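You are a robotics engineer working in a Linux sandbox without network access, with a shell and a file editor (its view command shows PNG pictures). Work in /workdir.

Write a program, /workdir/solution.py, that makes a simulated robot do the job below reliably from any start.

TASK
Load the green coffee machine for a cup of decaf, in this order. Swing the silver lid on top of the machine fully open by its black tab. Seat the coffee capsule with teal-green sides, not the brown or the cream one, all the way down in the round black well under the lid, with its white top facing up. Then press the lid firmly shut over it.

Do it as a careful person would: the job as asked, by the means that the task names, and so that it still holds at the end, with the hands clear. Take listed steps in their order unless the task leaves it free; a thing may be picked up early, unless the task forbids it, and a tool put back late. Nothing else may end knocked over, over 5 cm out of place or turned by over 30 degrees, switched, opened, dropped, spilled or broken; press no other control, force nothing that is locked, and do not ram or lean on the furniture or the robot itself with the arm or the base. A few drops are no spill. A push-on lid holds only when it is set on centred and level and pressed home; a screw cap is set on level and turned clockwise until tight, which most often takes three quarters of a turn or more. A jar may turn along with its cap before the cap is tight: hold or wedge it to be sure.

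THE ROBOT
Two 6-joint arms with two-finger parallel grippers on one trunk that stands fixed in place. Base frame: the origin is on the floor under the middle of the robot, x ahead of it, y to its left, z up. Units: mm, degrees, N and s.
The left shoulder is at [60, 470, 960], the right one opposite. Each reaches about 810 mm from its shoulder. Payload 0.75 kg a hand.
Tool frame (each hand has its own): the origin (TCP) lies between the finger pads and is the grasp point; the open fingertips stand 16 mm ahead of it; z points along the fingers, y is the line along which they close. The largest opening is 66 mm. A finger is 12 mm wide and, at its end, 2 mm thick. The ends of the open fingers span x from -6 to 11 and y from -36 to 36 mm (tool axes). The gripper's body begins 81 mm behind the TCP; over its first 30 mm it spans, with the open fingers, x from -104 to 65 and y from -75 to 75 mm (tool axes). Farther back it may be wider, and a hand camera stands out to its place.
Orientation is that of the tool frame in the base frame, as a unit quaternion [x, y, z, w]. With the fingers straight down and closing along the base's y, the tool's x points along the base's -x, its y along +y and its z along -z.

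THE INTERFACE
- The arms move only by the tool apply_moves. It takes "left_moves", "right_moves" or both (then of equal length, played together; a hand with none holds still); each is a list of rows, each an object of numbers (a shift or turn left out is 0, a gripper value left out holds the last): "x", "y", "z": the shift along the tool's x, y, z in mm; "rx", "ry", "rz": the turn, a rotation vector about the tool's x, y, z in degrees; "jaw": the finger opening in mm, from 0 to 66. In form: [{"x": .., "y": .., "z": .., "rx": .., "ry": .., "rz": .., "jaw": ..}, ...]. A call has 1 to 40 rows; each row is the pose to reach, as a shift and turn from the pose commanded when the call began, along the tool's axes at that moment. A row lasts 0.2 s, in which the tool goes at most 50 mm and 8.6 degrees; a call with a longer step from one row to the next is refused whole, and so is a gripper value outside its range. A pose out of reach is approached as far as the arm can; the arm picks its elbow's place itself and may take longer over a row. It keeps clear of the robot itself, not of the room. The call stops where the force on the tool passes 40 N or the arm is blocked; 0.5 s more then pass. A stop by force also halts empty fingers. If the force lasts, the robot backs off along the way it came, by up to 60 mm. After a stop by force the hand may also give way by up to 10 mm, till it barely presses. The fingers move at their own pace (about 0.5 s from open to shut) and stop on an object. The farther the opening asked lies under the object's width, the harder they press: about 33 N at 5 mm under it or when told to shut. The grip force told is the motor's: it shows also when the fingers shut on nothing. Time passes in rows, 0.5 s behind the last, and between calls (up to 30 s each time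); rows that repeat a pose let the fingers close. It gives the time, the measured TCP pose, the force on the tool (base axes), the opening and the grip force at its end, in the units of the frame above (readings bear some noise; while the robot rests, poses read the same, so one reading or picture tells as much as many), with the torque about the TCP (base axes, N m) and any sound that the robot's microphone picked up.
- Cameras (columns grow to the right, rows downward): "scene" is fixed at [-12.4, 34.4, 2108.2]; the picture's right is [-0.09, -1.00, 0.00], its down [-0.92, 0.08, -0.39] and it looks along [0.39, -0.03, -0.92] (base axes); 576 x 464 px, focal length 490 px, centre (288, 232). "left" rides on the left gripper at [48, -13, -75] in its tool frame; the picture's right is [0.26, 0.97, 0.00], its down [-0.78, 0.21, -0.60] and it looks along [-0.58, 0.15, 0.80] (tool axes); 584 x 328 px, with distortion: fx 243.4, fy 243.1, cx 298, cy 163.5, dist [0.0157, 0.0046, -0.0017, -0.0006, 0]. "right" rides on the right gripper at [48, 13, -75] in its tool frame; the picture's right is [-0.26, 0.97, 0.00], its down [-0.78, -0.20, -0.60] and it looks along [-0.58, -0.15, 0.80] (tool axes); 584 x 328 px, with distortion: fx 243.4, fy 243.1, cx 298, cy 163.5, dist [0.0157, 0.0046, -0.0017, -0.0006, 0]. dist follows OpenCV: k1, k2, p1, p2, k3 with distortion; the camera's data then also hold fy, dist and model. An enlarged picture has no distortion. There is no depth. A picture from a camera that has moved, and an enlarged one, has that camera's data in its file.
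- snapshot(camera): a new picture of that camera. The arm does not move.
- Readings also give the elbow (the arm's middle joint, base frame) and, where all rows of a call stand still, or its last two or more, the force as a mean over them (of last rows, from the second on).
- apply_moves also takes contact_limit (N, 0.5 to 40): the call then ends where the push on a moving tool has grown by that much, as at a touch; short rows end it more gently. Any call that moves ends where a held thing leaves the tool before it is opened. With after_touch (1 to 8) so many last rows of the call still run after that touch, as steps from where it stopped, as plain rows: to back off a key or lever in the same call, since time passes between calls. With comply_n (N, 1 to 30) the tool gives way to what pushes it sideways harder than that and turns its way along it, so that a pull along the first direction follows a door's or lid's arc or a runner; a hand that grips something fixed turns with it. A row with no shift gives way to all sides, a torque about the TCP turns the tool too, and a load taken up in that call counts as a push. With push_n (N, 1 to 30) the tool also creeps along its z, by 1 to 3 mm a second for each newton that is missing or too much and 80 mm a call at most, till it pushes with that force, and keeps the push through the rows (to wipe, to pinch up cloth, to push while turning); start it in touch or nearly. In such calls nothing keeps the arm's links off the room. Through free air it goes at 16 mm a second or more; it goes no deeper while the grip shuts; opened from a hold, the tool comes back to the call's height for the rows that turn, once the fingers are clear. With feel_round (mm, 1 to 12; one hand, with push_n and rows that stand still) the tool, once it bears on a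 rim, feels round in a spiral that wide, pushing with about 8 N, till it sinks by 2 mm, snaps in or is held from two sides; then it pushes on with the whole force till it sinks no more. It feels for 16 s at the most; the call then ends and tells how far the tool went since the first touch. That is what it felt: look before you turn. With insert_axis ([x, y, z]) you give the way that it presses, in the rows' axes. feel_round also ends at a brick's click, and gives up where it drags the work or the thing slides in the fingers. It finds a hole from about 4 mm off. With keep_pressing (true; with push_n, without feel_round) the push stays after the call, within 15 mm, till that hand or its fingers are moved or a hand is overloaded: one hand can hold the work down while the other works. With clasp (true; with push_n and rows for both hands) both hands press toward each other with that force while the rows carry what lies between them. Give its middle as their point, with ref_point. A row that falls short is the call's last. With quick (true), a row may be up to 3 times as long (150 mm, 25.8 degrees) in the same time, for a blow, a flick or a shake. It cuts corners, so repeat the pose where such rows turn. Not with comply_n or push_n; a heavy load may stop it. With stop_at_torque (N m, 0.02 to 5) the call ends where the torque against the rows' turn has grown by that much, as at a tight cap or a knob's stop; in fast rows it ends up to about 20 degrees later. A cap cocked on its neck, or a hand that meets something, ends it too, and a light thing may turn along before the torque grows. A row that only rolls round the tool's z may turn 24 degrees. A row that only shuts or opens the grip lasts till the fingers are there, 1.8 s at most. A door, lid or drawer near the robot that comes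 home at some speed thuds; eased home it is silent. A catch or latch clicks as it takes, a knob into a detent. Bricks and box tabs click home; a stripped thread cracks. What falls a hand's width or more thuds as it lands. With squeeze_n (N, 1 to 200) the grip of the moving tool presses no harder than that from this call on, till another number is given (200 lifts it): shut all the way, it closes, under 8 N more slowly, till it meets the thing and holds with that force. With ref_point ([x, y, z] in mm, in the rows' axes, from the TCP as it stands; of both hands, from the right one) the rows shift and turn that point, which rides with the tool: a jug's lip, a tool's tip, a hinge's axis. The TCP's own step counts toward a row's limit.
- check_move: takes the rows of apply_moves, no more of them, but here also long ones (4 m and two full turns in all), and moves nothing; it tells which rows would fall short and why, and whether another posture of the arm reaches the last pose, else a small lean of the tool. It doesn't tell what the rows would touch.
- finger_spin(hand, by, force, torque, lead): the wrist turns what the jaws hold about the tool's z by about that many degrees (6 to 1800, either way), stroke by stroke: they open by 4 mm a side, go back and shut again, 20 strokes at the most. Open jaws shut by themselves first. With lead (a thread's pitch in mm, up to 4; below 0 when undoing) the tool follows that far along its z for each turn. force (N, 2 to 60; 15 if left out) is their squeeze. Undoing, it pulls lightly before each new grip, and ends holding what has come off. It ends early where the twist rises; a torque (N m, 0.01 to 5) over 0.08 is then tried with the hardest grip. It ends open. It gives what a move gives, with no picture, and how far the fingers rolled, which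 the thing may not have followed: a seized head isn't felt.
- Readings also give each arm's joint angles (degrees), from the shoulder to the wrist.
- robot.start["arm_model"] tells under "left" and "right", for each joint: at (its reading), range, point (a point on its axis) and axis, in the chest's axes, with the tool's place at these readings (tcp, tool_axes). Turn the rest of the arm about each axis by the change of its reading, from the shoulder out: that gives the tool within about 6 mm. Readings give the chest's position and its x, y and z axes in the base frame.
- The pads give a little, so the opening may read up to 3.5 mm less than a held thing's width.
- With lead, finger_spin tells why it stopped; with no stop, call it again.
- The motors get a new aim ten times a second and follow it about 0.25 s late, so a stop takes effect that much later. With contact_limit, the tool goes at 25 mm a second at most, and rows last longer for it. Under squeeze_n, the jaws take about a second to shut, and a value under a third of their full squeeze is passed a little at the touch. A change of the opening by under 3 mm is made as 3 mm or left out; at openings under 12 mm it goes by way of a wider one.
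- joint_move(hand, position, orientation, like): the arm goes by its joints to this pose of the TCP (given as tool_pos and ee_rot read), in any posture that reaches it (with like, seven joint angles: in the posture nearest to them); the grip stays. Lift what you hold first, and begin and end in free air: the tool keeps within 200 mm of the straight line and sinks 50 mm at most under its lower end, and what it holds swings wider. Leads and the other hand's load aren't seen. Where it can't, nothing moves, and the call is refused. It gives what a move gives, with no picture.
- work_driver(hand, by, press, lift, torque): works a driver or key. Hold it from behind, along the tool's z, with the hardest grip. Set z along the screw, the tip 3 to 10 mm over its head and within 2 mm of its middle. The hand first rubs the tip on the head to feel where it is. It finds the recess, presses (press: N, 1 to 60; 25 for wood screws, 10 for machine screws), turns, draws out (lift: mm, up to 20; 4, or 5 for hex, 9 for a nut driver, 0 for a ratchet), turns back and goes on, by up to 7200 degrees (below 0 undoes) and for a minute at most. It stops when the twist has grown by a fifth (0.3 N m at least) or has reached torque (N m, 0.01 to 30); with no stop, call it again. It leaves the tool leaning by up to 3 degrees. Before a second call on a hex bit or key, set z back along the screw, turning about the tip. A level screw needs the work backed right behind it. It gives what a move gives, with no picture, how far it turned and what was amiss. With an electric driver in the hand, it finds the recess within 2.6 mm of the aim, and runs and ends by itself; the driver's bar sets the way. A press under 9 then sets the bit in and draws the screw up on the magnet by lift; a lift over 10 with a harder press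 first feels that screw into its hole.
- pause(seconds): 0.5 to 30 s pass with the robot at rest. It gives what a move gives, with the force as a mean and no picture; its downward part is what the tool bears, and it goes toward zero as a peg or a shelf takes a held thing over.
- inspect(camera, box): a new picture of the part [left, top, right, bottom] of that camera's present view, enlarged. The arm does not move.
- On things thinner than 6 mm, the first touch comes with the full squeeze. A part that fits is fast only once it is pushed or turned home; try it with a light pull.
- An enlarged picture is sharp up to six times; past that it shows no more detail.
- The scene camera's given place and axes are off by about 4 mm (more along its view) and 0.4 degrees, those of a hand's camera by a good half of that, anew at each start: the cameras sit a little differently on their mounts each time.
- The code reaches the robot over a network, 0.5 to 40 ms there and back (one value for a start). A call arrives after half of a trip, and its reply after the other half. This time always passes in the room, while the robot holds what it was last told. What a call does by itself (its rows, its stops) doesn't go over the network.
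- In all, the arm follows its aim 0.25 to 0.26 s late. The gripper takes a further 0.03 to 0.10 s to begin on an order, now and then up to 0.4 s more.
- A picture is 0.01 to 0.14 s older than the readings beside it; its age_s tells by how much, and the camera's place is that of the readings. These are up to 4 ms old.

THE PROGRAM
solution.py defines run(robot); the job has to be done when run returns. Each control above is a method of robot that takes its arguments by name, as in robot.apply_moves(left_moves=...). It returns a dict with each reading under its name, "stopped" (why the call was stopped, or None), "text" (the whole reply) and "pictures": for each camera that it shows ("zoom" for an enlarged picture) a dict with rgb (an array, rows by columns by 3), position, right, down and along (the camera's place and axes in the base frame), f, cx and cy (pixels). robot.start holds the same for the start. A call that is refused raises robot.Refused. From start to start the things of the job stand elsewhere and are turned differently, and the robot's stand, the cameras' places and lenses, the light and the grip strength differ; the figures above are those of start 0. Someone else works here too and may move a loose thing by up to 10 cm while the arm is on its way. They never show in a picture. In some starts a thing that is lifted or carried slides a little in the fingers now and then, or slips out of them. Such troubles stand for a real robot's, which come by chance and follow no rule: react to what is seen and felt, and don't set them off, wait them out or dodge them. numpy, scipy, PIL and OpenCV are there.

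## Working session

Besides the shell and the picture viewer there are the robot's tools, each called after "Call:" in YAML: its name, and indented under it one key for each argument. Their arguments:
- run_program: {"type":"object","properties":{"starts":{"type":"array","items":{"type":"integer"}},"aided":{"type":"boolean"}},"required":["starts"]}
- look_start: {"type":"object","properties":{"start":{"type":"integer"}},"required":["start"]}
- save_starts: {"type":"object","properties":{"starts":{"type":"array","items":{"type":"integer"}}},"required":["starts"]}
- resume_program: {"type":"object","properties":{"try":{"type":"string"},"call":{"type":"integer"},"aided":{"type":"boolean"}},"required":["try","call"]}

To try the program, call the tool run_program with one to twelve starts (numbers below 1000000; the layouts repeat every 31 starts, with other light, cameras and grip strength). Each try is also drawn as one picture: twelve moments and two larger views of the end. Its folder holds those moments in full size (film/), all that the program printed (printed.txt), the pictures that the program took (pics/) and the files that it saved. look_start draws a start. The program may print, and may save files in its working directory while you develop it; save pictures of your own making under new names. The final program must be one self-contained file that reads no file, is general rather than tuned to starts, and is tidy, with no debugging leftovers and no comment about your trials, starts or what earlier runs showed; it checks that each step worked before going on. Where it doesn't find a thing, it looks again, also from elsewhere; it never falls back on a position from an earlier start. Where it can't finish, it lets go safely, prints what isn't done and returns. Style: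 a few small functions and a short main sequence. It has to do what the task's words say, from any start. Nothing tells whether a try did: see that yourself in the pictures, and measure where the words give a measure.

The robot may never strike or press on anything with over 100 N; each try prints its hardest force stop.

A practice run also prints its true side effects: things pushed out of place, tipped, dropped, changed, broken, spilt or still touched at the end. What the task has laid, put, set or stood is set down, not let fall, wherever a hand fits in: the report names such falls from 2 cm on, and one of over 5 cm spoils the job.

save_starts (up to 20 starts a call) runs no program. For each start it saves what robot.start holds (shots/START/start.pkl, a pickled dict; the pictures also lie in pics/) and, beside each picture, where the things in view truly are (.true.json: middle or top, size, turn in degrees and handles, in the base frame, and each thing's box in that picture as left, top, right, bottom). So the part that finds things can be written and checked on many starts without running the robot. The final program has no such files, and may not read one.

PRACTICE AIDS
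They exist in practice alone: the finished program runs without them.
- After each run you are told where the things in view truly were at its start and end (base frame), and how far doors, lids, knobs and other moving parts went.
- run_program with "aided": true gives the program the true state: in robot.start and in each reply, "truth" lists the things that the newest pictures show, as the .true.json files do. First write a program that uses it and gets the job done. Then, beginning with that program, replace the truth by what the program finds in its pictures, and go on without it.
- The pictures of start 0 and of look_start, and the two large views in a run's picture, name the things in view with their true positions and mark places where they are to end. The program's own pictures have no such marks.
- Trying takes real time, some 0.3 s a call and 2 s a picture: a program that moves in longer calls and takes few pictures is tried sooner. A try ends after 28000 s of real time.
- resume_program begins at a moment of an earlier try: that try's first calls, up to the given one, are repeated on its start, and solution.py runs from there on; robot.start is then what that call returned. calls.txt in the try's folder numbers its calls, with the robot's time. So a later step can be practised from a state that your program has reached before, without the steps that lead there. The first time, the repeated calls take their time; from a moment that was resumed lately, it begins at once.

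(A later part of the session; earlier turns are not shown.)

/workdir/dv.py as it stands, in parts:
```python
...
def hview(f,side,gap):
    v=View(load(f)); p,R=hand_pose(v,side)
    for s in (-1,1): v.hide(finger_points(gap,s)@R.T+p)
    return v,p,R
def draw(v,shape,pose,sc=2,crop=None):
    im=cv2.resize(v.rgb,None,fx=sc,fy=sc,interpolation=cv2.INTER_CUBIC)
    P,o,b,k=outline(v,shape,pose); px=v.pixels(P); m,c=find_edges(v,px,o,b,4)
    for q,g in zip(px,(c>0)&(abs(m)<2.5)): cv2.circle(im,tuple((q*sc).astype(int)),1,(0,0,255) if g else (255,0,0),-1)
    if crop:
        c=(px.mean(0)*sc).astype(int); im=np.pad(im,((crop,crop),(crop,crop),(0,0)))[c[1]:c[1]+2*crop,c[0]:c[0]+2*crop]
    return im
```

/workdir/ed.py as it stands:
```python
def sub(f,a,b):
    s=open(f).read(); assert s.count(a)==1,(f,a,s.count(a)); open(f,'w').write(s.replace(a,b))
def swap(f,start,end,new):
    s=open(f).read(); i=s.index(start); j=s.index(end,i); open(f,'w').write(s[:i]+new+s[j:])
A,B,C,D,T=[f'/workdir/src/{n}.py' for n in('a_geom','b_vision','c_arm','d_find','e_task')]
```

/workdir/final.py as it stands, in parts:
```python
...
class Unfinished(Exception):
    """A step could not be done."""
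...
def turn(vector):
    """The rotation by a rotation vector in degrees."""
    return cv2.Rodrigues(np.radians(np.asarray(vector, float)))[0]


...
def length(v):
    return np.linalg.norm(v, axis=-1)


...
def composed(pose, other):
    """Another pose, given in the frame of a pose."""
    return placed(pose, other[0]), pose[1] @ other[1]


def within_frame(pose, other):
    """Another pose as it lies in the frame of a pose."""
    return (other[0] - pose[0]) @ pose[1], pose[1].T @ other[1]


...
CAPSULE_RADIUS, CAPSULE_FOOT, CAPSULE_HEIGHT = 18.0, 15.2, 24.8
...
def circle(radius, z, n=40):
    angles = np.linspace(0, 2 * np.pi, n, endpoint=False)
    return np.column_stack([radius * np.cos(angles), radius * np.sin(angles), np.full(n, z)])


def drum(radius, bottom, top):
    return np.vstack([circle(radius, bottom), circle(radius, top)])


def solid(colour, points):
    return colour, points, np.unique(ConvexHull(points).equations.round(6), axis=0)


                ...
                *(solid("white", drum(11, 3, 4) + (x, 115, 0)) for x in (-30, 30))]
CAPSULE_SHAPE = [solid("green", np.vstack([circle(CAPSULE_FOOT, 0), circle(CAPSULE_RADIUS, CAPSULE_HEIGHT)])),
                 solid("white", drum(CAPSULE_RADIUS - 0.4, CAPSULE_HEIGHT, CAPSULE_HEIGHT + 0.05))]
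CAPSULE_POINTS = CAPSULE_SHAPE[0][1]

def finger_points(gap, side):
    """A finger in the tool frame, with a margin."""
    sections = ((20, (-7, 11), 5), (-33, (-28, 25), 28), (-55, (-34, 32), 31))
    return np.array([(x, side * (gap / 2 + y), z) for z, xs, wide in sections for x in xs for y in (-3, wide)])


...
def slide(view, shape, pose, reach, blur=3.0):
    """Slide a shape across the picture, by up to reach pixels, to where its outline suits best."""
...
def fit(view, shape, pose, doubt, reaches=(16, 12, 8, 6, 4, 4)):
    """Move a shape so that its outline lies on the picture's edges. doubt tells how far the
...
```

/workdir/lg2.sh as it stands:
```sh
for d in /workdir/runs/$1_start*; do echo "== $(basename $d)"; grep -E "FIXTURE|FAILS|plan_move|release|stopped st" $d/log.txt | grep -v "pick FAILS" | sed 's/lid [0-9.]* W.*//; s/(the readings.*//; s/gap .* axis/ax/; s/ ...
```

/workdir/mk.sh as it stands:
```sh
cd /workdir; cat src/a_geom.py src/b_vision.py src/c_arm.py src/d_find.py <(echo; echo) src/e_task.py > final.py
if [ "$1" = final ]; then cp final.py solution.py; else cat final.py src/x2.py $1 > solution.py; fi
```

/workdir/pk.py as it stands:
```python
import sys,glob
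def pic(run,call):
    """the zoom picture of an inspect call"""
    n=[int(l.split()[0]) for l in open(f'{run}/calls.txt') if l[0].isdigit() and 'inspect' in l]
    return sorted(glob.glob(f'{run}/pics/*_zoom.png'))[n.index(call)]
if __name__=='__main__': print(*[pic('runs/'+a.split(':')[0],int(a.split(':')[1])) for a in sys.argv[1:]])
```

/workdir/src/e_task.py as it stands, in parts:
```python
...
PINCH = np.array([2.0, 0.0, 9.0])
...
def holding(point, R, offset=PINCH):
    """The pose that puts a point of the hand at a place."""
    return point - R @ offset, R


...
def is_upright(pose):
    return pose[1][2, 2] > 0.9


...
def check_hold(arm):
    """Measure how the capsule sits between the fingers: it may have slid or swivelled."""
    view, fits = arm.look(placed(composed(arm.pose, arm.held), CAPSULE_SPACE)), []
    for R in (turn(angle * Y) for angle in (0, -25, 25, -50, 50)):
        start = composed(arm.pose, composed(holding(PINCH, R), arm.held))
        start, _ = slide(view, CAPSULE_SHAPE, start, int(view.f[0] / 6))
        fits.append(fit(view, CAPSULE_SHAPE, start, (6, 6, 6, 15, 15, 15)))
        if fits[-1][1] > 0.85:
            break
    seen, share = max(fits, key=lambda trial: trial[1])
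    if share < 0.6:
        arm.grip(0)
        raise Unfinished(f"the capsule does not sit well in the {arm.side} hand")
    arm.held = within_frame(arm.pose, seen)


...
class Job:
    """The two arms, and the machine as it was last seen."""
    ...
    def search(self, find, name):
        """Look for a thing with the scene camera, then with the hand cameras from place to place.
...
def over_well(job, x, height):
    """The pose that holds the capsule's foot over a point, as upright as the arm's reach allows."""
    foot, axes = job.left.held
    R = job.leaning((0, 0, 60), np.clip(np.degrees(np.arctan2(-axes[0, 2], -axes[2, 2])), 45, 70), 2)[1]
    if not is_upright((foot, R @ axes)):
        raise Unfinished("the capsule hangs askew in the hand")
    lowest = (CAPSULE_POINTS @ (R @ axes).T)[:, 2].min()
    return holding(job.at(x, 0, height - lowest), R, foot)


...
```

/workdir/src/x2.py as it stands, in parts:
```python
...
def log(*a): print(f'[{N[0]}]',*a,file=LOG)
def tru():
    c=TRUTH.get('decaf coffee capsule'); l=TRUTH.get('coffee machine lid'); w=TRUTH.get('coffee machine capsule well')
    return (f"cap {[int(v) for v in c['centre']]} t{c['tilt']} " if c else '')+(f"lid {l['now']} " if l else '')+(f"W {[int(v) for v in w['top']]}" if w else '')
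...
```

Call:
run_program:
  starts: [13,14,15,16]
  aided: true

```text
start 13: the program ran to its end; ended at 254 s after 210 calls; force stops 0; side effects: none; picture: runs/018_start13/film.png
truly, at the start (base frame, mm): coffee machine lid middle [490.0, 101.0, 1173.0], turned to -0.0 degrees (shut 0.0, open 100.0); decaf coffee capsule middle [549.0, -294.0, 948.0], turned -112.0 degrees; coffee machine capsule well top [490.0, 105.0, 1136.0], turned 0.0 degrees; coffee machine plug middle [390.0, 373.0, 1026.0], turned 0.0 degrees; coffee machine cord middle [406.0, 327.0, 951.0]; coffee machine small cup key middle [460.0, 220.0, 1138.0], slid to -0.0 (shut 0.0, open 2.0); coffee machine large cup key middle [520.0, 220.0, 1138.0], slid to -0.0 (shut 0.0, open 2.0); coffee machine middle [547.0, 155.0, 1052.0], turned 0.0 degrees; coffee machine tank middle [618.0, 220.0, 1034.0], turned 0.0 degrees
truly, at the end (base frame, mm): coffee machine lid middle [490.0, 101.0, 1173.0], turned to -0.0 degrees (shut 0.0, open 100.0); coffee machine capsule well top [490.0, 105.0, 1136.0], turned 0.0 degrees; coffee machine plug middle [390.0, 373.0, 1026.0], turned 0.0 degrees; coffee machine small cup key middle [460.0, 220.0, 1138.0], slid to -0.0 (shut 0.0, open 2.0); coffee machine large cup key middle [520.0, 220.0, 1138.0], slid to -0.0 (shut 0.0, open 2.0); coffee machine cord middle [406.0, 327.0, 951.0]; coffee machine middle [547.0, 155.0, 1052.0], turned 0.0 degrees; coffee machine tank middle [618.0, 220.0, 1034.0], turned 0.0 degrees
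truly, parts that move: coffee machine lid turns from 0 (shut) to 100 (open) degrees: -0 at the start, -0 to 100 on the way, -0 at the end; coffee machine small cup key slides from 0 (shut) to 2 (open) mm: -0 at the start, -0 to -0 on the way, -0 at the end; coffee machine large cup key slides from 0 (shut) to 2 (open) mm: -0 at the start, -0 to -0 on the way, -0 at the end; milk frother start key slides from 0 (shut) to 2 (open) mm: -0 at the start, -0 to -0 on the way, -0 at the end
The machine is loaded and shut.

start 14: the program ran to its end; ended at 216 s after 180 calls; force stops 0; side effects: none; picture: runs/018_start14/film.png
truly, at the start (base frame, mm): coffee machine lid middle [440.0, 51.0, 1173.0], turned to -0.0 degrees (shut 0.0, open 100.0); decaf coffee capsule middle [354.0, -392.0, 948.0], turned -104.0 degrees; coffee machine capsule well top [440.0, 55.0, 1136.0], turned 0.0 degrees; coffee machine plug middle [340.0, 323.0, 1026.0], turned 0.0 degrees; coffee machine cord middle [356.0, 277.0, 951.0]; coffee machine small cup key middle [410.0, 170.0, 1138.0], slid to -0.0 (shut 0.0, open 2.0); coffee machine large cup key middle [470.0, 170.0, 1138.0], slid to -0.0 (shut 0.0, open 2.0); coffee machine middle [497.0, 105.0, 1052.0], turned 0.0 degrees; stirring spoon middle [480.0, -160.0, 940.0], turned -165.0 degrees; coffee machine tank middle [568.0, 170.0, 1034.0], turned 0.0 degrees; milk frother plug middle [680.0, 323.0, 1026.0], turned 0.0 degrees; wrapped shortbread middle [570.0, -180.0, 943.0], turned -150.0 degrees
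truly, at the end (base frame, mm): coffee machine lid middle [440.0, 51.0, 1173.0], turned to -0.0 degrees (shut 0.0, open 100.0); coffee machine capsule well top [440.0, 55.0, 1136.0], turned 0.0 degrees; coffee machine plug middle [340.0, 323.0, 1026.0], turned 0.0 degrees; coffee machine small cup key middle [410.0, 170.0, 1138.0], slid to -0.0 (shut 0.0, open 2.0); coffee machine large cup key middle [470.0, 170.0, 1138.0], slid to -0.0 (shut 0.0, open 2.0); coffee machine cord middle [356.0, 277.0, 951.0]; coffee machine middle [497.0, 105.0, 1052.0], turned 0.0 degrees; coffee machine tank middle [568.0, 170.0, 1034.0], turned 0.0 degrees
truly, parts that move: coffee machine lid turns from 0 (shut) to 100 (open) degrees: -0 at the start, -0 to 100 on the way, -0 at the end; coffee machine small cup key slides from 0 (shut) to 2 (open) mm: -0 at the start, -0 to -0 on the way, -0 at the end; coffee machine large cup key slides from 0 (shut) to 2 (open) mm: -0 at the start, -0 to -0 on the way, -0 at the end
load_capsule: the left hand's camera does not show the thing where it was
The machine is loaded and shut.

start 15: the program ran to its end; ended at 180 s after 159 calls; force stops 0; side effects: none; picture: runs/018_start15/film.png
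truly, at the start (base frame, mm): coffee machine lid middle [440.0, 51.0, 1173.0], turned to -0.0 degrees (shut 0.0, open 100.0); decaf coffee capsule middle [348.0, -409.0, 948.0], turned 147.0 degrees; coffee machine capsule well top [440.0, 55.0, 1136.0], turned 0.0 degrees; coffee machine small cup key middle [410.0, 170.0, 1138.0], slid to -0.0 (shut 0.0, open 2.0); coffee machine large cup key middle [470.0, 170.0, 1138.0], slid to -0.0 (shut 0.0, open 2.0); coffee machine middle [497.0, 105.0, 1052.0], turned 0.0 degrees; stirring spoon middle [480.0, -160.0, 940.0], turned -165.0 degrees; coffee machine tank middle [568.0, 170.0, 1034.0], turned 0.0 degrees
truly, at the end (base frame, mm): coffee machine lid middle [438.0, 52.0, 1173.0], turned to -0.0 degrees (shut 0.0, open 100.0); decaf coffee capsule middle [437.0, 57.0, 1148.0], turned -152.0 degrees; coffee machine capsule well top [438.0, 56.0, 1136.0], turned -1.0 degrees; coffee machine small cup key middle [409.0, 171.0, 1138.0], slid to -0.0 (shut 0.0, open 2.0); coffee machine large cup key middle [469.0, 170.0, 1138.0], slid to -0.0 (shut 0.0, open 2.0); coffee machine middle [496.0, 105.0, 1052.0], turned -1.0 degrees; coffee machine tank middle [567.0, 169.0, 1034.0], turned -1.0 degrees
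truly, parts that move: coffee machine lid turns from 0 (shut) to 100 (open) degrees: -0 at the start, -0 to 100 on the way, -0 at the end; coffee machine small cup key slides from 0 (shut) to 2 (open) mm: -0 at the start, -0 to -0 on the way, -0 at the end; coffee machine large cup key slides from 0 (shut) to 2 (open) mm: -0 at the start, -0 to -0 on the way, -0 at the end; milk frother start key slides from 0 (shut) to 2 (open) mm: -0 at the start, -0 to -0 on the way, -0 at the end
load_capsule: the right hand's camera does not show the thing where it was
The machine is loaded and shut.

start 16: the program ran to its end; ended at 189 s after 164 calls; force stops 1, the hardest at 40 N; side effects: none; picture: runs/018_start16/film.png
truly, at the start (base frame, mm): coffee machine lid middle [440.0, 51.0, 1173.0], turned to -0.0 degrees (shut 0.0, open 100.0); decaf coffee capsule middle [287.0, -282.0, 948.0], turned -128.0 degrees; coffee machine capsule well top [440.0, 55.0, 1136.0], turned 0.0 degrees; coffee machine plug middle [340.0, 323.0, 1026.0], turned 0.0 degrees; coffee machine cord middle [356.0, 277.0, 951.0]; coffee machine small cup key middle [410.0, 170.0, 1138.0], slid to -0.0 (shut 0.0, open 2.0); coffee machine large cup key middle [470.0, 170.0, 1138.0], slid to -0.0 (shut 0.0, open 2.0); coffee machine middle [497.0, 105.0, 1052.0], turned 0.0 degrees; stirring spoon middle [480.0, -160.0, 940.0], turned -165.0 degrees; coffee machine tank middle [568.0, 170.0, 1034.0], turned 0.0 degrees; milk frother plug middle [680.0, 323.0, 1026.0], turned 0.0 degrees
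truly, at the end (base frame, mm): coffee machine lid middle [436.0, 51.0, 1173.0], turned to -0.0 degrees (shut 0.0, open 100.0); decaf coffee capsule middle [441.0, 55.0, 1148.0], turned -50.0 degrees; coffee machine capsule well top [436.0, 54.0, 1136.0], turned -1.0 degrees; coffee machine plug middle [340.0, 323.0, 1026.0], turned 0.0 degrees; coffee machine small cup key middle [408.0, 170.0, 1138.0], slid to -0.0 (shut 0.0, open 2.0); coffee machine large cup key middle [468.0, 169.0, 1138.0], slid to -0.0 (shut 0.0, open 2.0); coffee machine cord middle [356.0, 277.0, 951.0]; coffee machine middle [495.0, 103.0, 1052.0], turned -1.0 degrees; coffee machine tank middle [567.0, 167.0, 1034.0], turned -1.0 degrees
truly, parts that move: coffee machine lid turns from 0 (shut) to 100 (open) degrees: -0 at the start, -0 to 100 on the way, -0 at the end; coffee machine small cup key slides from 0 (shut) to 2 (open) mm: -0 at the start, -0 to -0 on the way, -0 at the end; coffee machine large cup key slides from 0 (shut) to 2 (open) mm: -0 at the start, -0 to -0 on the way, -0 at the end
load_capsule: the right hand's camera does not show the thing where it was
The machine is loaded and shut.
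```

```bash
cd /workdir; bash lg2.sh 018
```

```text
== 018_start13
[54] FIXTURE drop cap [549, -294, 948] t0 
[61] plan_move right take z [0.57, 0.51, -0.64] put z [-0.56, 0.32, -0.77] at [ 370.9 -265.4  962.6] axis [-0.86, 0.5, 0.11]
[85] release right ax [0.77, 0.04, 0.64] est [ 360.2 -258.9  963.3] | cap [362, -253, 959] t90 
[100] plan_move right take z [0.67, -0.37, -0.64] put z [-0.23, 0.6, -0.77] at [379.3 -74.2 947.4] axis [0.0, 0.0, 1.0]
[117] release right ax [0.54, -0.0, -0.84] est [379.9 -74.6 960.1] | cap [382, -65, 951] t8 
[159] release left ax [-0.81, 0.01, -0.59] est [ 480.8  101.4 1177.2] | cap [485, 105, 1165] t9 
== 018_start14
[53] FIXTURE drop cap [354, -392, 948] t0 
[60] plan_move right take z [0.75, -0.14, -0.64] put z [-0.5, 0.4, -0.77] at [ 334.5 -123.2  937.7] axis [0.0, 0.0, 1.0]
[77] release right ax [0.56, -0.0, -0.83] est [ 335.  -122.9  949.3] | cap [338, -114, 956] t6 
[94] sight FAILS the left  0.21 cap [302, -156, 948] t0 
[132] release left ax [-0.73, -0.04, -0.69] est [ 435.2   51.8 1170.1] | cap [439, 57, 1167] t14 
== 018_start15
[44] sight FAILS the right  1.0 cap [361, -354, 948] t0 
[54] plan_move right take z [0.51, 0.19, -0.84] put z [0.33, 0.43, -0.84] at [ 326.9 -121.3  947. ] axis [0.0, 0.0, 1.0]
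[71] release right ax [-0.54, -0.01, -0.84] est [ 329.5 -120.2  959. ] | cap [332, -111, 949] t2 
[112] release left ax [-0.82, -0.02, -0.57] est [ 430.3   53.4 1176.4] | cap [435, 57, 1167] t13 
== 018_start16
[44] sight FAILS the right  0.29 cap [310, -336, 948] t0 
[54] plan_move right take z [0.48, 0.26, -0.84] put z [0.33, 0.43, -0.84] at [ 329.3 -115.6  941.7] axis [0.0, 0.0, 1.0]
[72] release right ax [-0.54, 0.01, -0.84] est [ 331.5 -114.4  954.4] | cap [332, -121, 949] t0 
[113] release left ax [-0.71, -0.03, -0.7] est [ 431.8   56.5 1173.2] | cap [440, 54, 1166] t10 
[158]    ! apply_moves stopped stopped in row 9 (left hand): the force on the tool passed its limit at 40 N 
```

```bash
cd /workdir && for d in runs/018_start* runs/015_start{8,9,10,7}; do echo $d; grep -E "pick left|check_hold" $d/log.txt | tail -4 | grep -A3 "pick left" | sed 's/ lid.*//' | cut -c1-150; done; sed -n '/insert ok/,$p' runs/018_start16/log.txt | sed 's/(the readings.*//' | cut -c1-150 | tail -9; grep -n "check_hold" runs/018_start16/log.txt | tail -1 | cut -c1-30
```

```text
runs/018_start13
[145] pick left gap 34.0 in hand [ 6.2 -0.4 14.1] axis [-0.81, 0.01, -0.59] est [376.3 -66.6 992.1]
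[147] check_hold 1.0 gap 34.0 in hand [ 6.1  1.3 13.6] axis [-0.81, 0.01, -0.59] est [ 356.8   54.2 1174.5] | cap [366, 63, 1162] t1
[154] check_hold 1.0 gap 34.0 in hand [ 5.5  0.6 14.2] axis [-0.81, 0.01, -0.59] est [ 477.3   99.4 1204. ] | cap [481, 103, 1192] t9
runs/018_start14
[116] pick left gap 33.3 in hand [ 9.   1.  12.1] axis [-0.81, -0.01, -0.59] est [ 291.9 -172.7  978.5]
[118] check_hold 1.0 gap 33.3 in hand [ 8.4  2.3 11.3] axis [-0.81, -0.01, -0.58] est [ 305.3   -0.8 1158.3] | cap [304, 6, 1157] t1
[127] check_hold 0.94 gap 33.3 in hand [8.7 1.2 6.2] axis [-0.73, -0.04, -0.69] est [ 427.2   49.7 1199.4] | cap [432, 55, 1197] t14
runs/018_start15
[96] pick left gap 33.1 in hand [ 8.9  0.5 11. ] axis [-0.81, -0.01, -0.59] est [ 324.2 -113.9  991. ]
[98] check_hold 1.0 gap 33.1 in hand [ 8.7  2.1 11.2] axis [-0.82, -0.01, -0.58] est [ 292.1    5.2 1161.6] | cap [300, 13, 1151] t1
[105] check_hold 1.0 gap 33.1 in hand [ 8.5  1.9 11.9] axis [-0.82, -0.02, -0.57] est [ 426.2   51.6 1206.9] | cap [431, 54, 1197] t13
runs/018_start16
[99] pick left gap 34.3 in hand [10.9 -1.3 14.4] axis [-0.81, 0.0, -0.59] est [ 329.1 -116.5  980.3]
[101] check_hold 0.99 gap 34.3 in hand [10.3  2.5 13.1] axis [-0.82, -0.0, -0.57] est [ 306.8   15.9 1158.8] | cap [308, 13, 1154] t2
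[108] check_hold 0.94 gap 34.3 in hand [10.8  0.4  6.5] axis [-0.71, -0.03, -0.7] est [ 424.9   56.8 1202.5] | cap [433, 54, 1195] t10
runs/015_start8
[94] pick left gap 32.9 in hand [ 9.  -0.5 12. ] axis [-0.8, -0.0, -0.6] est [ 378.8 -113.5  976.7]
[96] check_hold 1.0 gap 32.9 in hand [ 9.   1.6 11.4] axis [-0.81, -0.01, -0.58] est [ 352.5    9.8 1159.3] | cap [354, 9, 1157] t1
[103] check_hold 1.0 gap 32.9 in hand [ 8.8  1.5 12.2] axis [-0.81, -0.02, -0.58] est [ 479.4   58.6 1199.5] | cap [482, 56, 1196] t19
[107] check_hold 1.0 gap 32.9 in hand [ 9.3  3.  11.5] axis [-0.81, -0.01, -0.59] est [ 482.3   60.6 1170.9] | cap [486, 57, 1168] t19
runs/015_start9
[84] pick left gap 33.1 in hand [10.6  0.8 11. ] axis [-0.81, -0.01, -0.59] est [ 324.9 -109.4  980. ]
[86] check_hold 0.95 gap 33.1 in hand [ 9.1  1.4 10.4] axis [-0.81, -0.05, -0.59] est [ 295.5   10.6 1155.9] | cap [301, 8, 1153] t2
[93] check_hold 0.94 gap 33.1 in hand [9.1 0.  7.8] axis [-0.76, -0.06, -0.65] est [ 423.8   57.5 1201.5] | cap [432, 52, 1196] t12
[99] check_hold 0.86 gap 33.1 in hand [ 8.5 -4.7  6.5] axis [-0.7, -0.03, -0.71] est [ 430.3   53.7 1171.1] | cap [439, 55, 1164] t11
runs/015_start10
[86] pick left gap 32.2 in hand [11.1 -0.7 11.5] axis [-0.82, -0.0, -0.57] est [ 332.5 -118.7  971.4]
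[88] check_hold 1.0 gap 32.2 in hand [11.2  0.4 10.4] axis [-0.83, -0.0, -0.56] est [ 312.7    0.6 1153.2] | cap [315, 8, 1161] t1
[96] check_hold 0.95 gap 32.2 in hand [11.7 -1.   4. ] axis [-0.72, -0.04, -0.69] est [ 425.7   53.3 1190.1] | cap [435, 55, 1192] t10
[100] check_hold 0.9 gap 32.2 in hand [11.  -4.   2.1] axis [-0.66, -0.0, -0.75] est [ 433.6   50.3 1163.6] | cap [443, 54, 1164] t8
runs/015_start7
[82] pick left gap 33.8 in hand [ 6.4  0.4 14.1] axis [-0.8, 0.0, -0.6] est [ 335.4 -120.6  988.4]
[84] check_hold 1.0 gap 33.8 in hand [ 7.6 -0.9 13.3] axis [-0.81, 0.01, -0.58] est [ 304.8    5.1 1157.6] | cap [305, 2, 1155] t1
[91] check_hold 0.95 gap 33.8 in hand [ 8.1 -2.  10.2] axis [-0.76, -0.01, -0.65] est [ 428.    59.  1202.1] | cap [435, 54, 1195] t12
[97] check_hold 0.9 gap 33.8 in hand [ 7.5 -4.2  9.1] axis [-0.72, 0.0, -0.7] est [ 433.9   57.9 1175.5] | cap [441, 55, 1167] t12
[132] sight left 0.89 shift [ 0.3  6.8 10.3] twist [-3.9 -0.1  2.7] | cap [442, 55, 1148] t0 lid 100.0 W [438, 55, 1136]
[135]      go left [ 369.3  124.5 1265.8] [10.8, 7.4, 3.2] [0.93, 0.31]
[136] sight left 0.96 shift [-0.8  7.3 10.1] twist [-3.2  0.2  2.6] | cap [442, 55, 1148] t0 lid 100.0 W [438, 55, 1136]
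[146]    ! apply_moves stopped None heard click
[147]      go left [ 421.8    9.9 1168.8] [8.0, 8.0] [0.93, 0.33]
[153] sight left 0.93 shift [9.7 5.7 7.1] twist [-0.9  0.7  3.3] | cap [441, 55, 1148] t0 lid -0.0 W [436, 54, 1136]
[158]    ! apply_moves stopped stopped in row 9 (left hand): the force on the tool passed its limit at 40 N 
[161] sight left 0.82 shift [9.9 8.5 8.9] twist [-1.3  0.8  2.1] | cap [441, 55, 1148] t0 lid -0.0 W [436, 54, 1136]
[161] lid_angle 0.0 | cap [441, 55, 1148] t0 lid -0.0 W [436, 54, 1136]
45:[108] check_hold 0.94 gap 3
```

```bash
cd /workdir && cat > t21.py <<'E'
exec(open('dv.py').read())
from pk import pic
import re
def held_of(a):
    c=np.array(re.search(r'in hand \[(.*?)\]',a)[1].split(),float); ax=np.array(eval(re.search(r'axis (\[.*?\])',a)[1])); ax/=length(ax)
    w=np.cross(Z,ax); return (c-12.4*ax,turn(w/length(w)*np.degrees(np.arccos(ax[2]))))
def cases(runs):
    for run in runs:
        L=[l for l in open(run+'/log.txt') if 'check_hold' in l]
        for a,b in zip(L,L[1:]):
            n,m=[int(re.match(r'\[(\d+)',l)[1]) for l in (a,b)]
            z=[float(re.search(r'est \[.* (\S+)\] \|',l)[1]) for l in (a,b)]
            if 1130<z[0]<1182 and z[1]>1183 and m-n<12: yield run,n,m,held_of(a),held_of(b)
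if __name__=='__main__':
    ims=[]
    for run,n,m,h0,h1 in cases(['runs/018_start16','runs/018_start14','runs/015_start10']):
        v,p,R=hview(pic(run,m),'left',33)
        ims.append(np.vstack([draw(v,CAPSULE_SHAPE,composed((p,R),h),3,220) for h in (h0,h1)]))
    Image.fromarray(np.hstack(ims)).save('v/a.png')
E
python3 t21.py
```

```text
(no output)
```

View /workdir/v/a.png

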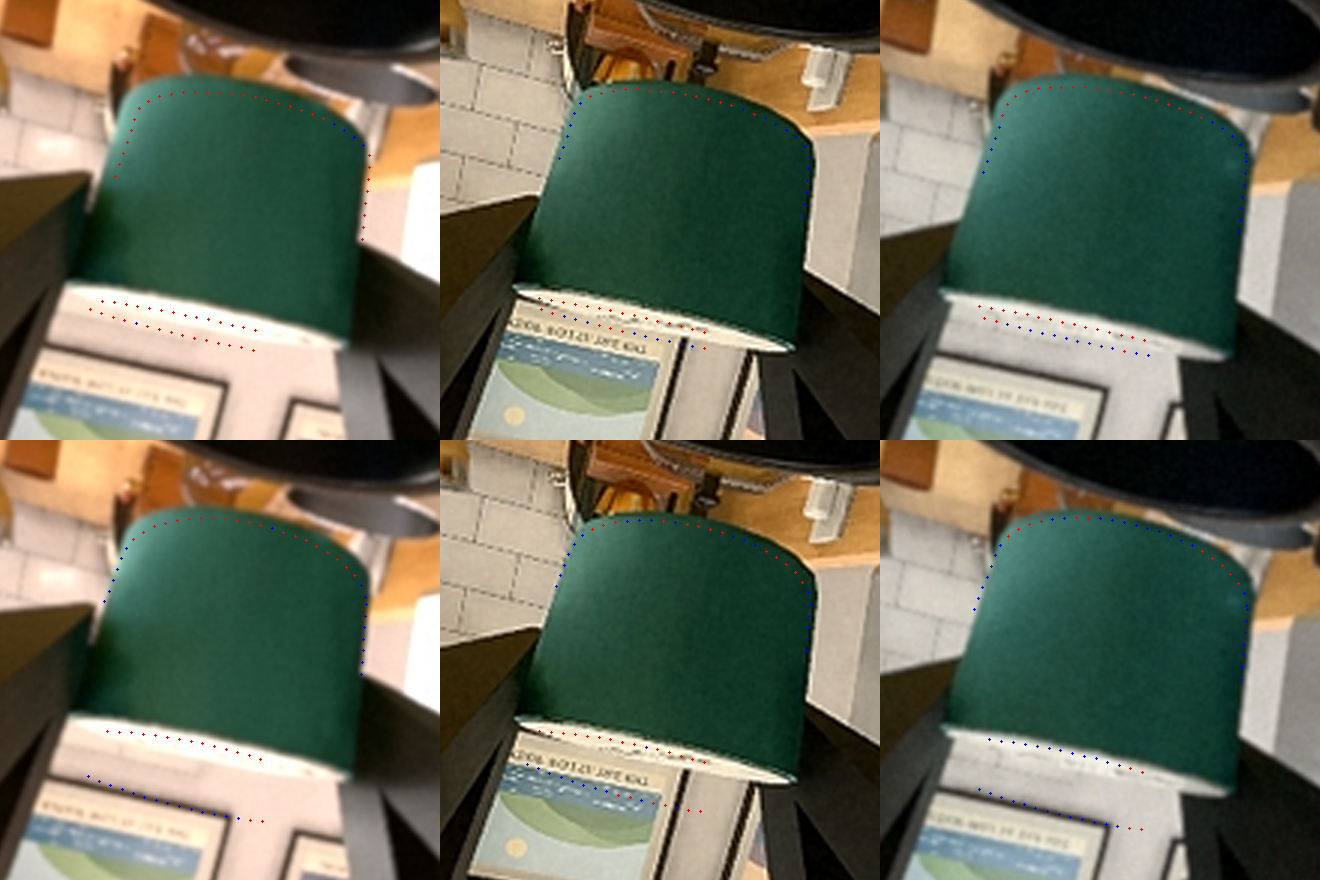

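```bash
cd /workdir && cat > t22.py <<'E'
exec(open('t21.py').read().split("if __name__")[0])
HS=[CAPSULE_SHAPE[0],('silver',*CAPSULE_SHAPE[1][1:])]
def est(v,pose,held,shape,reaches):
    st,_=slide(v,shape,composed(pose,held),int(v.f[0]/6)); s,sh=fit(v,shape,st,(6,6,6,15,15,15),reaches); return within_frame(pose,s),sh
pit=lambda h:np.degrees(np.arctan2(-h[1][0,2],-h[1][2,2]))
for run,n,m,h0,h1 in cases(sorted(glob.glob('runs/01[58]_start*'))):
    o=[]
    va,*pa=hview(pic(run,n),'left',33); vb,*pb=hview(pic(run,m),'left',33)
    for shape,re_ in ((CAPSULE_SHAPE,(8,6,4,4)),(HS,(16,12,8,6,4,4))):
        a,sa=est(va,pa,h0,shape,re_); b,sb=est(vb,pb,a,shape,re_)
        sw=composed(holding(PINCH,turn(14*Y)),a); c,sc=est(vb,pb,sw,shape,re_)
        o.append(f"{pit(a):.0f} {pit(b):.0f} {pit(c):.0f} d{length(b[0]-a[0]):.1f} {length(c[0]-a[0]):.1f} s{sa:.2f} {sb:.2f} {sc:.2f}")
    print(run[5:].ljust(12),' | '.join(o))
E
python3 t22.py
```

```text
015_start10  56 56 56 d0.2 0.2 s1.00 0.91 0.93 | 52 51 52 d0.7 0.2 s1.00 0.98 0.96
015_start11  51 52 52 d3.0 3.3 s1.00 0.99 0.94 | 44 50 51 d2.6 2.9 s1.00 0.98 0.96
015_start22  55 55 55 d0.5 0.5 s1.00 1.00 1.00 | 49 50 50 d0.9 0.8 s1.00 1.00 1.00
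015_start22  55 55 55 d0.7 0.7 s1.00 1.00 1.00 | 49 50 50 d0.8 0.6 s1.00 1.00 1.00
015_start7   55 49 54 d2.7 0.6 s1.00 0.97 1.00 | 51 50 51 d1.2 0.9 s1.00 1.00 1.00
015_start8   55 54 54 d0.7 0.6 s1.00 1.00 1.00 | 52 50 52 d0.6 0.4 s1.00 1.00 1.00
015_start9   54 50 54 d2.4 0.5 s0.95 0.97 0.98 | 49 48 50 d0.8 0.4 s0.96 1.00 1.00Traceback (most recent call last):
  File "/workdir/t22.py", line 6, in <module>
    for run,n,m,h0,h1 in cases(sorted(glob.glob('runs/01[58]_start*'))):
                         ~~~~~^^^^^^^^^^^^^^^^^^^^^^^^^^^^^^^^^^^^^^^^^
  File "<string>", line 12, in cases
TypeError: 'NoneType' object is not subscriptable
```

```bash
cd /workdir && python3 - <<'E'
from ed import *
swap(A,'CAPSULE_SHAPE = [','\n\n\ndef finger_points','''CAPSULE_POINTS = np.vstack([circle(CAPSULE_FOOT, 0), circle(CAPSULE_RADIUS, CAPSULE_HEIGHT)])
CAPSULE_TOP = drum(CAPSULE_RADIUS - 0.4, CAPSULE_HEIGHT, CAPSULE_HEIGHT + 0.05)
CAPSULE_SHAPE = [solid("green", CAPSULE_POINTS), solid("white", CAPSULE_TOP)]
CAPSULE_SIDE = [solid("green", CAPSULE_POINTS), solid("any", CAPSULE_TOP)]''')
sub(A,'''def solid(colour, points):
''','''def solid(colour, points):
    """A convex solid. A shape is a list of them."""
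''')
sub(T,'slide(view, CAPSULE_SHAPE, start, int(view.f[0] / 6))','slide(view, CAPSULE_SIDE, start, int(view.f[0] / 6))')
sub(T,'fit(view, CAPSULE_SHAPE, start, (6, 6, 6, 15, 15, 15))','fit(view, CAPSULE_SIDE, start, (6, 6, 6, 15, 15, 15))')
sub(T,'''    if not is_upright((foot, R @ axes)):''','''    if (R @ axes)[2, 2] < 0.83:''')
sub(T,'-axes[2, 2])), 45, 70)','-axes[2, 2])), 50, 70)')
E
cat > src/x5.py <<'E'
# test fixture: make the scene camera's search come up empty once for each thing; stop the first swing half way
_search=Job.search; CNT={}
def search(job,find,name):
    CNT[name]=CNT.get(name,0)+1; k=[0]
    def f(wide,enl):
        k[0]+=1
        if k[0]==1 and (CNT[name]==1 or 'capsule' in name): return None
        r=find(wide,enl); log('SEARCH',name,k[0],r and r[0],tru()); return r
    return _search(job,f,name)
Job.search=search
_sw=Job.swing; ONCE=[]
def swing(job,end):
    if not ONCE:
        ONCE.append(1); _sw(job,45); job.lid=100; raise Unfinished('FIXTURE half open')
    _sw(job,end)
Job.swing=swing
E
bash mk.sh src/x5.py
```

```text
(no output)
```

Call:
run_program:
  starts: [19,20,27]
  aided: true

```text
start 19: the program ran to its end; ended at 224 s after 193 calls; force stops 0; side effects: none; picture: runs/019_start19/film.png
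truly, at the start (base frame, mm): coffee machine lid middle [490.0, 101.0, 1173.0], turned to -0.0 degrees (shut 0.0, open 100.0); decaf coffee capsule middle [373.0, -291.0, 948.0], turned -156.0 degrees; coffee machine capsule well top [490.0, 105.0, 1136.0], turned 0.0 degrees; coffee machine plug middle [390.0, 373.0, 1026.0], turned 0.0 degrees; coffee machine cord middle [406.0, 327.0, 951.0]; coffee machine small cup key middle [460.0, 220.0, 1138.0], slid to -0.0 (shut 0.0, open 2.0); coffee machine large cup key middle [520.0, 220.0, 1138.0], slid to -0.0 (shut 0.0, open 2.0); coffee machine middle [547.0, 155.0, 1052.0], turned 0.0 degrees; coffee machine tank middle [618.0, 220.0, 1034.0], turned 0.0 degrees
truly, at the end (base frame, mm): coffee machine lid middle [490.0, 102.0, 1173.0], turned to -0.0 degrees (shut 0.0, open 100.0); decaf coffee capsule middle [493.0, 107.0, 1148.0], turned -106.0 degrees; coffee machine capsule well top [490.0, 105.0, 1136.0], turned 0.0 degrees; coffee machine plug middle [390.0, 373.0, 1026.0], turned 0.0 degrees; coffee machine small cup key middle [460.0, 220.0, 1138.0], slid to -0.0 (shut 0.0, open 2.0); coffee machine large cup key middle [520.0, 220.0, 1138.0], slid to -0.0 (shut 0.0, open 2.0); coffee machine cord middle [406.0, 327.0, 951.0]; coffee machine middle [547.0, 155.0, 1052.0], turned 0.0 degrees; coffee machine tank middle [618.0, 220.0, 1034.0], turned 0.0 degrees
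truly, parts that move: coffee machine lid turns from 0 (shut) to 100 (open) degrees: -0 at the start, -0 to 100 on the way, -0 at the end; coffee machine small cup key slides from 0 (shut) to 2 (open) mm: -0 at the start, -0 to -0 on the way, -0 at the end; coffee machine large cup key slides from 0 (shut) to 2 (open) mm: -0 at the start, -0 to -0 on the way, -0 at the end; milk frother start key slides from 0 (shut) to 2 (open) mm: -0 at the start, -0 to -0 on the way, -0 at the end
open_lid: the left arm cannot reach [ 250.  330. 1280.]
open_lid: FIXTURE half open
The machine is loaded and shut.

start 20: the program ran to its end; ended at 261 s after 234 calls; force stops 0; side effects: none; picture: runs/019_start20/film.png
truly, at the start (base frame, mm): coffee machine lid middle [440.0, 101.0, 1173.0], turned to -0.0 degrees (shut 0.0, open 100.0); decaf coffee capsule middle [402.0, -228.0, 948.0], turned -83.0 degrees; coffee machine capsule well top [440.0, 105.0, 1136.0], turned 0.0 degrees; coffee machine plug middle [340.0, 373.0, 1026.0], turned 0.0 degrees; coffee machine cord middle [356.0, 327.0, 951.0]; coffee machine small cup key middle [410.0, 220.0, 1138.0], slid to -0.0 (shut 0.0, open 2.0); coffee machine large cup key middle [470.0, 220.0, 1138.0], slid to -0.0 (shut 0.0, open 2.0); coffee machine middle [497.0, 155.0, 1052.0], turned 0.0 degrees; coffee machine tank middle [568.0, 220.0, 1034.0], turned 0.0 degrees; milk frother plug middle [680.0, 373.0, 1026.0], turned 0.0 degrees
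truly, at the end (base frame, mm): coffee machine lid middle [440.0, 102.0, 1173.0], turned to -0.0 degrees (shut 0.0, open 100.0); decaf coffee capsule middle [439.0, 105.0, 1148.0], turned -17.0 degrees; coffee machine capsule well top [440.0, 106.0, 1136.0], turned 0.0 degrees; coffee machine plug middle [340.0, 373.0, 1026.0], turned 0.0 degrees; coffee machine small cup key middle [410.0, 221.0, 1138.0], slid to -0.0 (shut 0.0, open 2.0); coffee machine large cup key middle [470.0, 220.0, 1138.0], slid to -0.0 (shut 0.0, open 2.0); coffee machine cord middle [356.0, 327.0, 951.0]; coffee machine middle [497.0, 155.0, 1052.0], turned 0.0 degrees; coffee machine tank middle [568.0, 220.0, 1034.0], turned 0.0 degrees
truly, parts that move: coffee machine lid turns from 0 (shut) to 100 (open) degrees: -0 at the start, -0 to 100 on the way, -0 at the end; coffee machine small cup key slides from 0 (shut) to 2 (open) mm: -0 at the start, -0 to -0 on the way, -0 at the end; coffee machine large cup key slides from 0 (shut) to 2 (open) mm: -0 at the start, -0 to -0 on the way, -0 at the end; milk frother start key slides from 0 (shut) to 2 (open) mm: -0 at the start, -0 to -0 on the way, -0 at the end
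open_lid: FIXTURE half open
The machine is loaded and shut.

start 27: the program ran to its end; ended at 229 s after 211 calls; force stops 0; side effects: none; picture: runs/019_start27/film.png
truly, at the start (base frame, mm): coffee machine lid middle [490.0, 201.0, 1173.0], turned to -0.0 degrees (shut 0.0, open 100.0); decaf coffee capsule middle [437.0, -156.0, 948.0], turned 148.0 degrees; coffee machine capsule well top [490.0, 205.0, 1136.0], turned 0.0 degrees; coffee machine plug middle [390.0, 473.0, 1026.0], turned 0.0 degrees; coffee machine small cup key middle [460.0, 320.0, 1138.0], slid to -0.0 (shut 0.0, open 2.0); coffee machine cord middle [406.0, 427.0, 951.0]; coffee machine large cup key middle [520.0, 320.0, 1138.0], slid to -0.0 (shut 0.0, open 2.0); coffee machine middle [547.0, 255.0, 1052.0], turned 0.0 degrees; coffee machine tank middle [618.0, 320.0, 1034.0], turned 0.0 degrees; milk frother plug middle [730.0, 473.0, 1026.0], turned 0.0 degrees
truly, at the end (base frame, mm): coffee machine lid middle [490.0, 201.0, 1173.0], turned to -0.0 degrees (shut 0.0, open 100.0); decaf coffee capsule middle [490.0, 205.0, 1148.0], turned -158.0 degrees; coffee machine capsule well top [490.0, 205.0, 1136.0], turned 0.0 degrees; coffee machine small cup key middle [460.0, 320.0, 1138.0], slid to -0.0 (shut 0.0, open 2.0); coffee machine plug middle [390.0, 473.0, 1026.0], turned 0.0 degrees; coffee machine large cup key middle [520.0, 320.0, 1138.0], slid to -0.0 (shut 0.0, open 2.0); coffee machine cord middle [406.0, 426.0, 951.0]; coffee machine middle [548.0, 255.0, 1052.0], turned 0.0 degrees; coffee machine tank middle [618.0, 320.0, 1034.0], turned 0.0 degrees
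truly, parts that move: coffee machine lid turns from 0 (shut) to 100 (open) degrees: -0 at the start, -0 to 100 on the way, -0 at the end; coffee machine small cup key slides from 0 (shut) to 2 (open) mm: -0 at the start, -0 to -0 on the way, -0 at the end; coffee machine large cup key slides from 0 (shut) to 2 (open) mm: -0 at the start, -0 to -0 on the way, -0 at the end
open_lid: FIXTURE half open
The machine is loaded and shut.
```

```bash
cd /workdir; for d in runs/019_start*; do echo $d; grep -E "SEARCH.* [234] |FAILS|stopped st|release l" $d/log.txt | sed 's/(the readings.*//; s/gap .* axis/ax/' | cut -c1-150; grep survey $d/log.txt | head -3 | cut -c1-130; done
```

```text
runs/019_start19
[9] SEARCH the coffee machine 2 None cap [373, -291, 948] t0 lid -0.0 W [490, 105, 1136]
[16] SEARCH the coffee machine 3 None cap [373, -291, 948] t0 lid -0.0 W [490, 105, 1136]
[17] survey FAILS the left arm cannot reach [ 250.  330. 1280.] 0.21 cap [373, -291, 948] t0 lid -0.0 W [490, 105, 1136]
[75] SEARCH the teal capsule 2 [ 380.2 -294.1  935. ] cap [373, -291, 948] t0 lid 99.0 W [490, 105, 1136]
[115] SEARCH the teal capsule 2 None cap [394, -71, 948] t0 lid 99.0 W [490, 105, 1136]
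[119] SEARCH the teal capsule 3 [404.5 -70.3 935. ] cap [394, -71, 948] t0 lid 99.0 W [490, 105, 1136]
[148] release left ax [-0.75, -0.03, -0.66] est [ 499.2   99.5 1163. ] | cap [489, 106, 1164] t8 lid 99.0 W [490, 105, 1136]
[17] survey FAILS the left arm cannot reach [ 250.  330. 1280.] 0.21 cap [373, -291, 948] t0 lid -0.0 W [490, 105, 1136]
[21] survey 0.88 [ 501.5   99.6 1134.8] yaw -0.6 lid 0.0 | cap [373, -291, 948] t0 lid -0.0 W [490, 105, 1136]
[44] survey 0.74 [ 501.9   99.2 1134.8] yaw -0.5 lid 46.0 | cap [373, -291, 948] t0 lid 46.0 
runs/019_start20
[9] SEARCH the coffee machine 2 None cap [402, -228, 948] t0 lid -0.0 W [440, 105, 1136]
[14] SEARCH the coffee machine 3 [ 432.5   93.6 1134. ] cap [402, -228, 948] t0 lid -0.0 W [440, 105, 1136]
[101] SEARCH the teal capsule 2 None cap [402, -228, 948] t0 lid 100.0 W [440, 105, 1136]
[106] SEARCH the teal capsule 3 [ 410.1 -218.5  934.3] cap [402, -228, 948] t0 lid 100.0 W [440, 105, 1136]
[150] SEARCH the teal capsule 2 None cap [323, -93, 948] t0 lid 100.0 W [440, 105, 1136]
[155] SEARCH the teal capsule 3 [328.1 -82.2 934.3] cap [323, -93, 948] t0 lid 100.0 W [440, 105, 1136]
[186] release left ax [-0.76, -0.03, -0.65] est [ 431.   93. 1163.] | cap [440, 106, 1164] t0 lid 100.0 W [440, 105, 1136]
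[16] survey 0.75 [ 432.5   93.6 1134. ] yaw 0.4 lid 0.0 | cap [402, -228, 948] t0 lid -0.0 W [440, 105, 1136]
[40] survey 0.57 [ 432.5   93.1 1134. ] yaw 0.4 lid 47.0 | cap [402, -228, 948] t0 lid 45.6 
[64] survey 0.68 [ 432.4   92.8 1134. ] yaw 0.4 lid 96.0 | cap [402, -228, 948] t0 lid 94.5 W [440, 105, 1136]
runs/019_start27
[9] SEARCH the coffee machine 2 None cap [437, -156, 948] t0 lid -0.0 W [490, 205, 1136]
[14] SEARCH the coffee machine 3 [ 491.9  207.6 1134.2] cap [437, -156, 948] t0 lid -0.0 W [490, 205, 1136]
[79] SEARCH the teal capsule 2 None cap [437, -156, 948] t0 lid 100.0 W [490, 205, 1136]
[90] SEARCH the teal capsule 3 [ 467.4 -166.1  934.6] cap [437, -156, 948] t0 lid 100.0 W [490, 205, 1136]
[128] SEARCH the teal capsule 2 None cap [360, 41, 948] t0 lid 100.0 W [490, 205, 1136]
[136] SEARCH the teal capsule 3 [397.5  38.2 934.5] cap [360, 41, 948] t0 lid 100.0 W [490, 205, 1136]
[165] release left ax [-0.83, -0.01, -0.56] est [ 492.4  207.2 1161. ] | cap [490, 205, 1164] t1 lid 100.0 W [490, 205, 1136]
[16] survey 0.82 [ 491.9  207.6 1134.2] yaw 0.1 lid 0.0 | cap [437, -156, 948] t0 lid -0.0 W [490, 205, 1136]
[40] survey 0.67 [ 491.9  207.2 1134.2] yaw 0.1 lid 47.0 | cap [437, -156, 948] t0 lid 46.3 W [490, 205, 1136]
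[62] survey 0.85 [ 491.9  207.5 1134.2] yaw 0.1 lid 100.0 | cap [437, -156, 948] t0 lid 100.0 W [490, 205, 1136]
```

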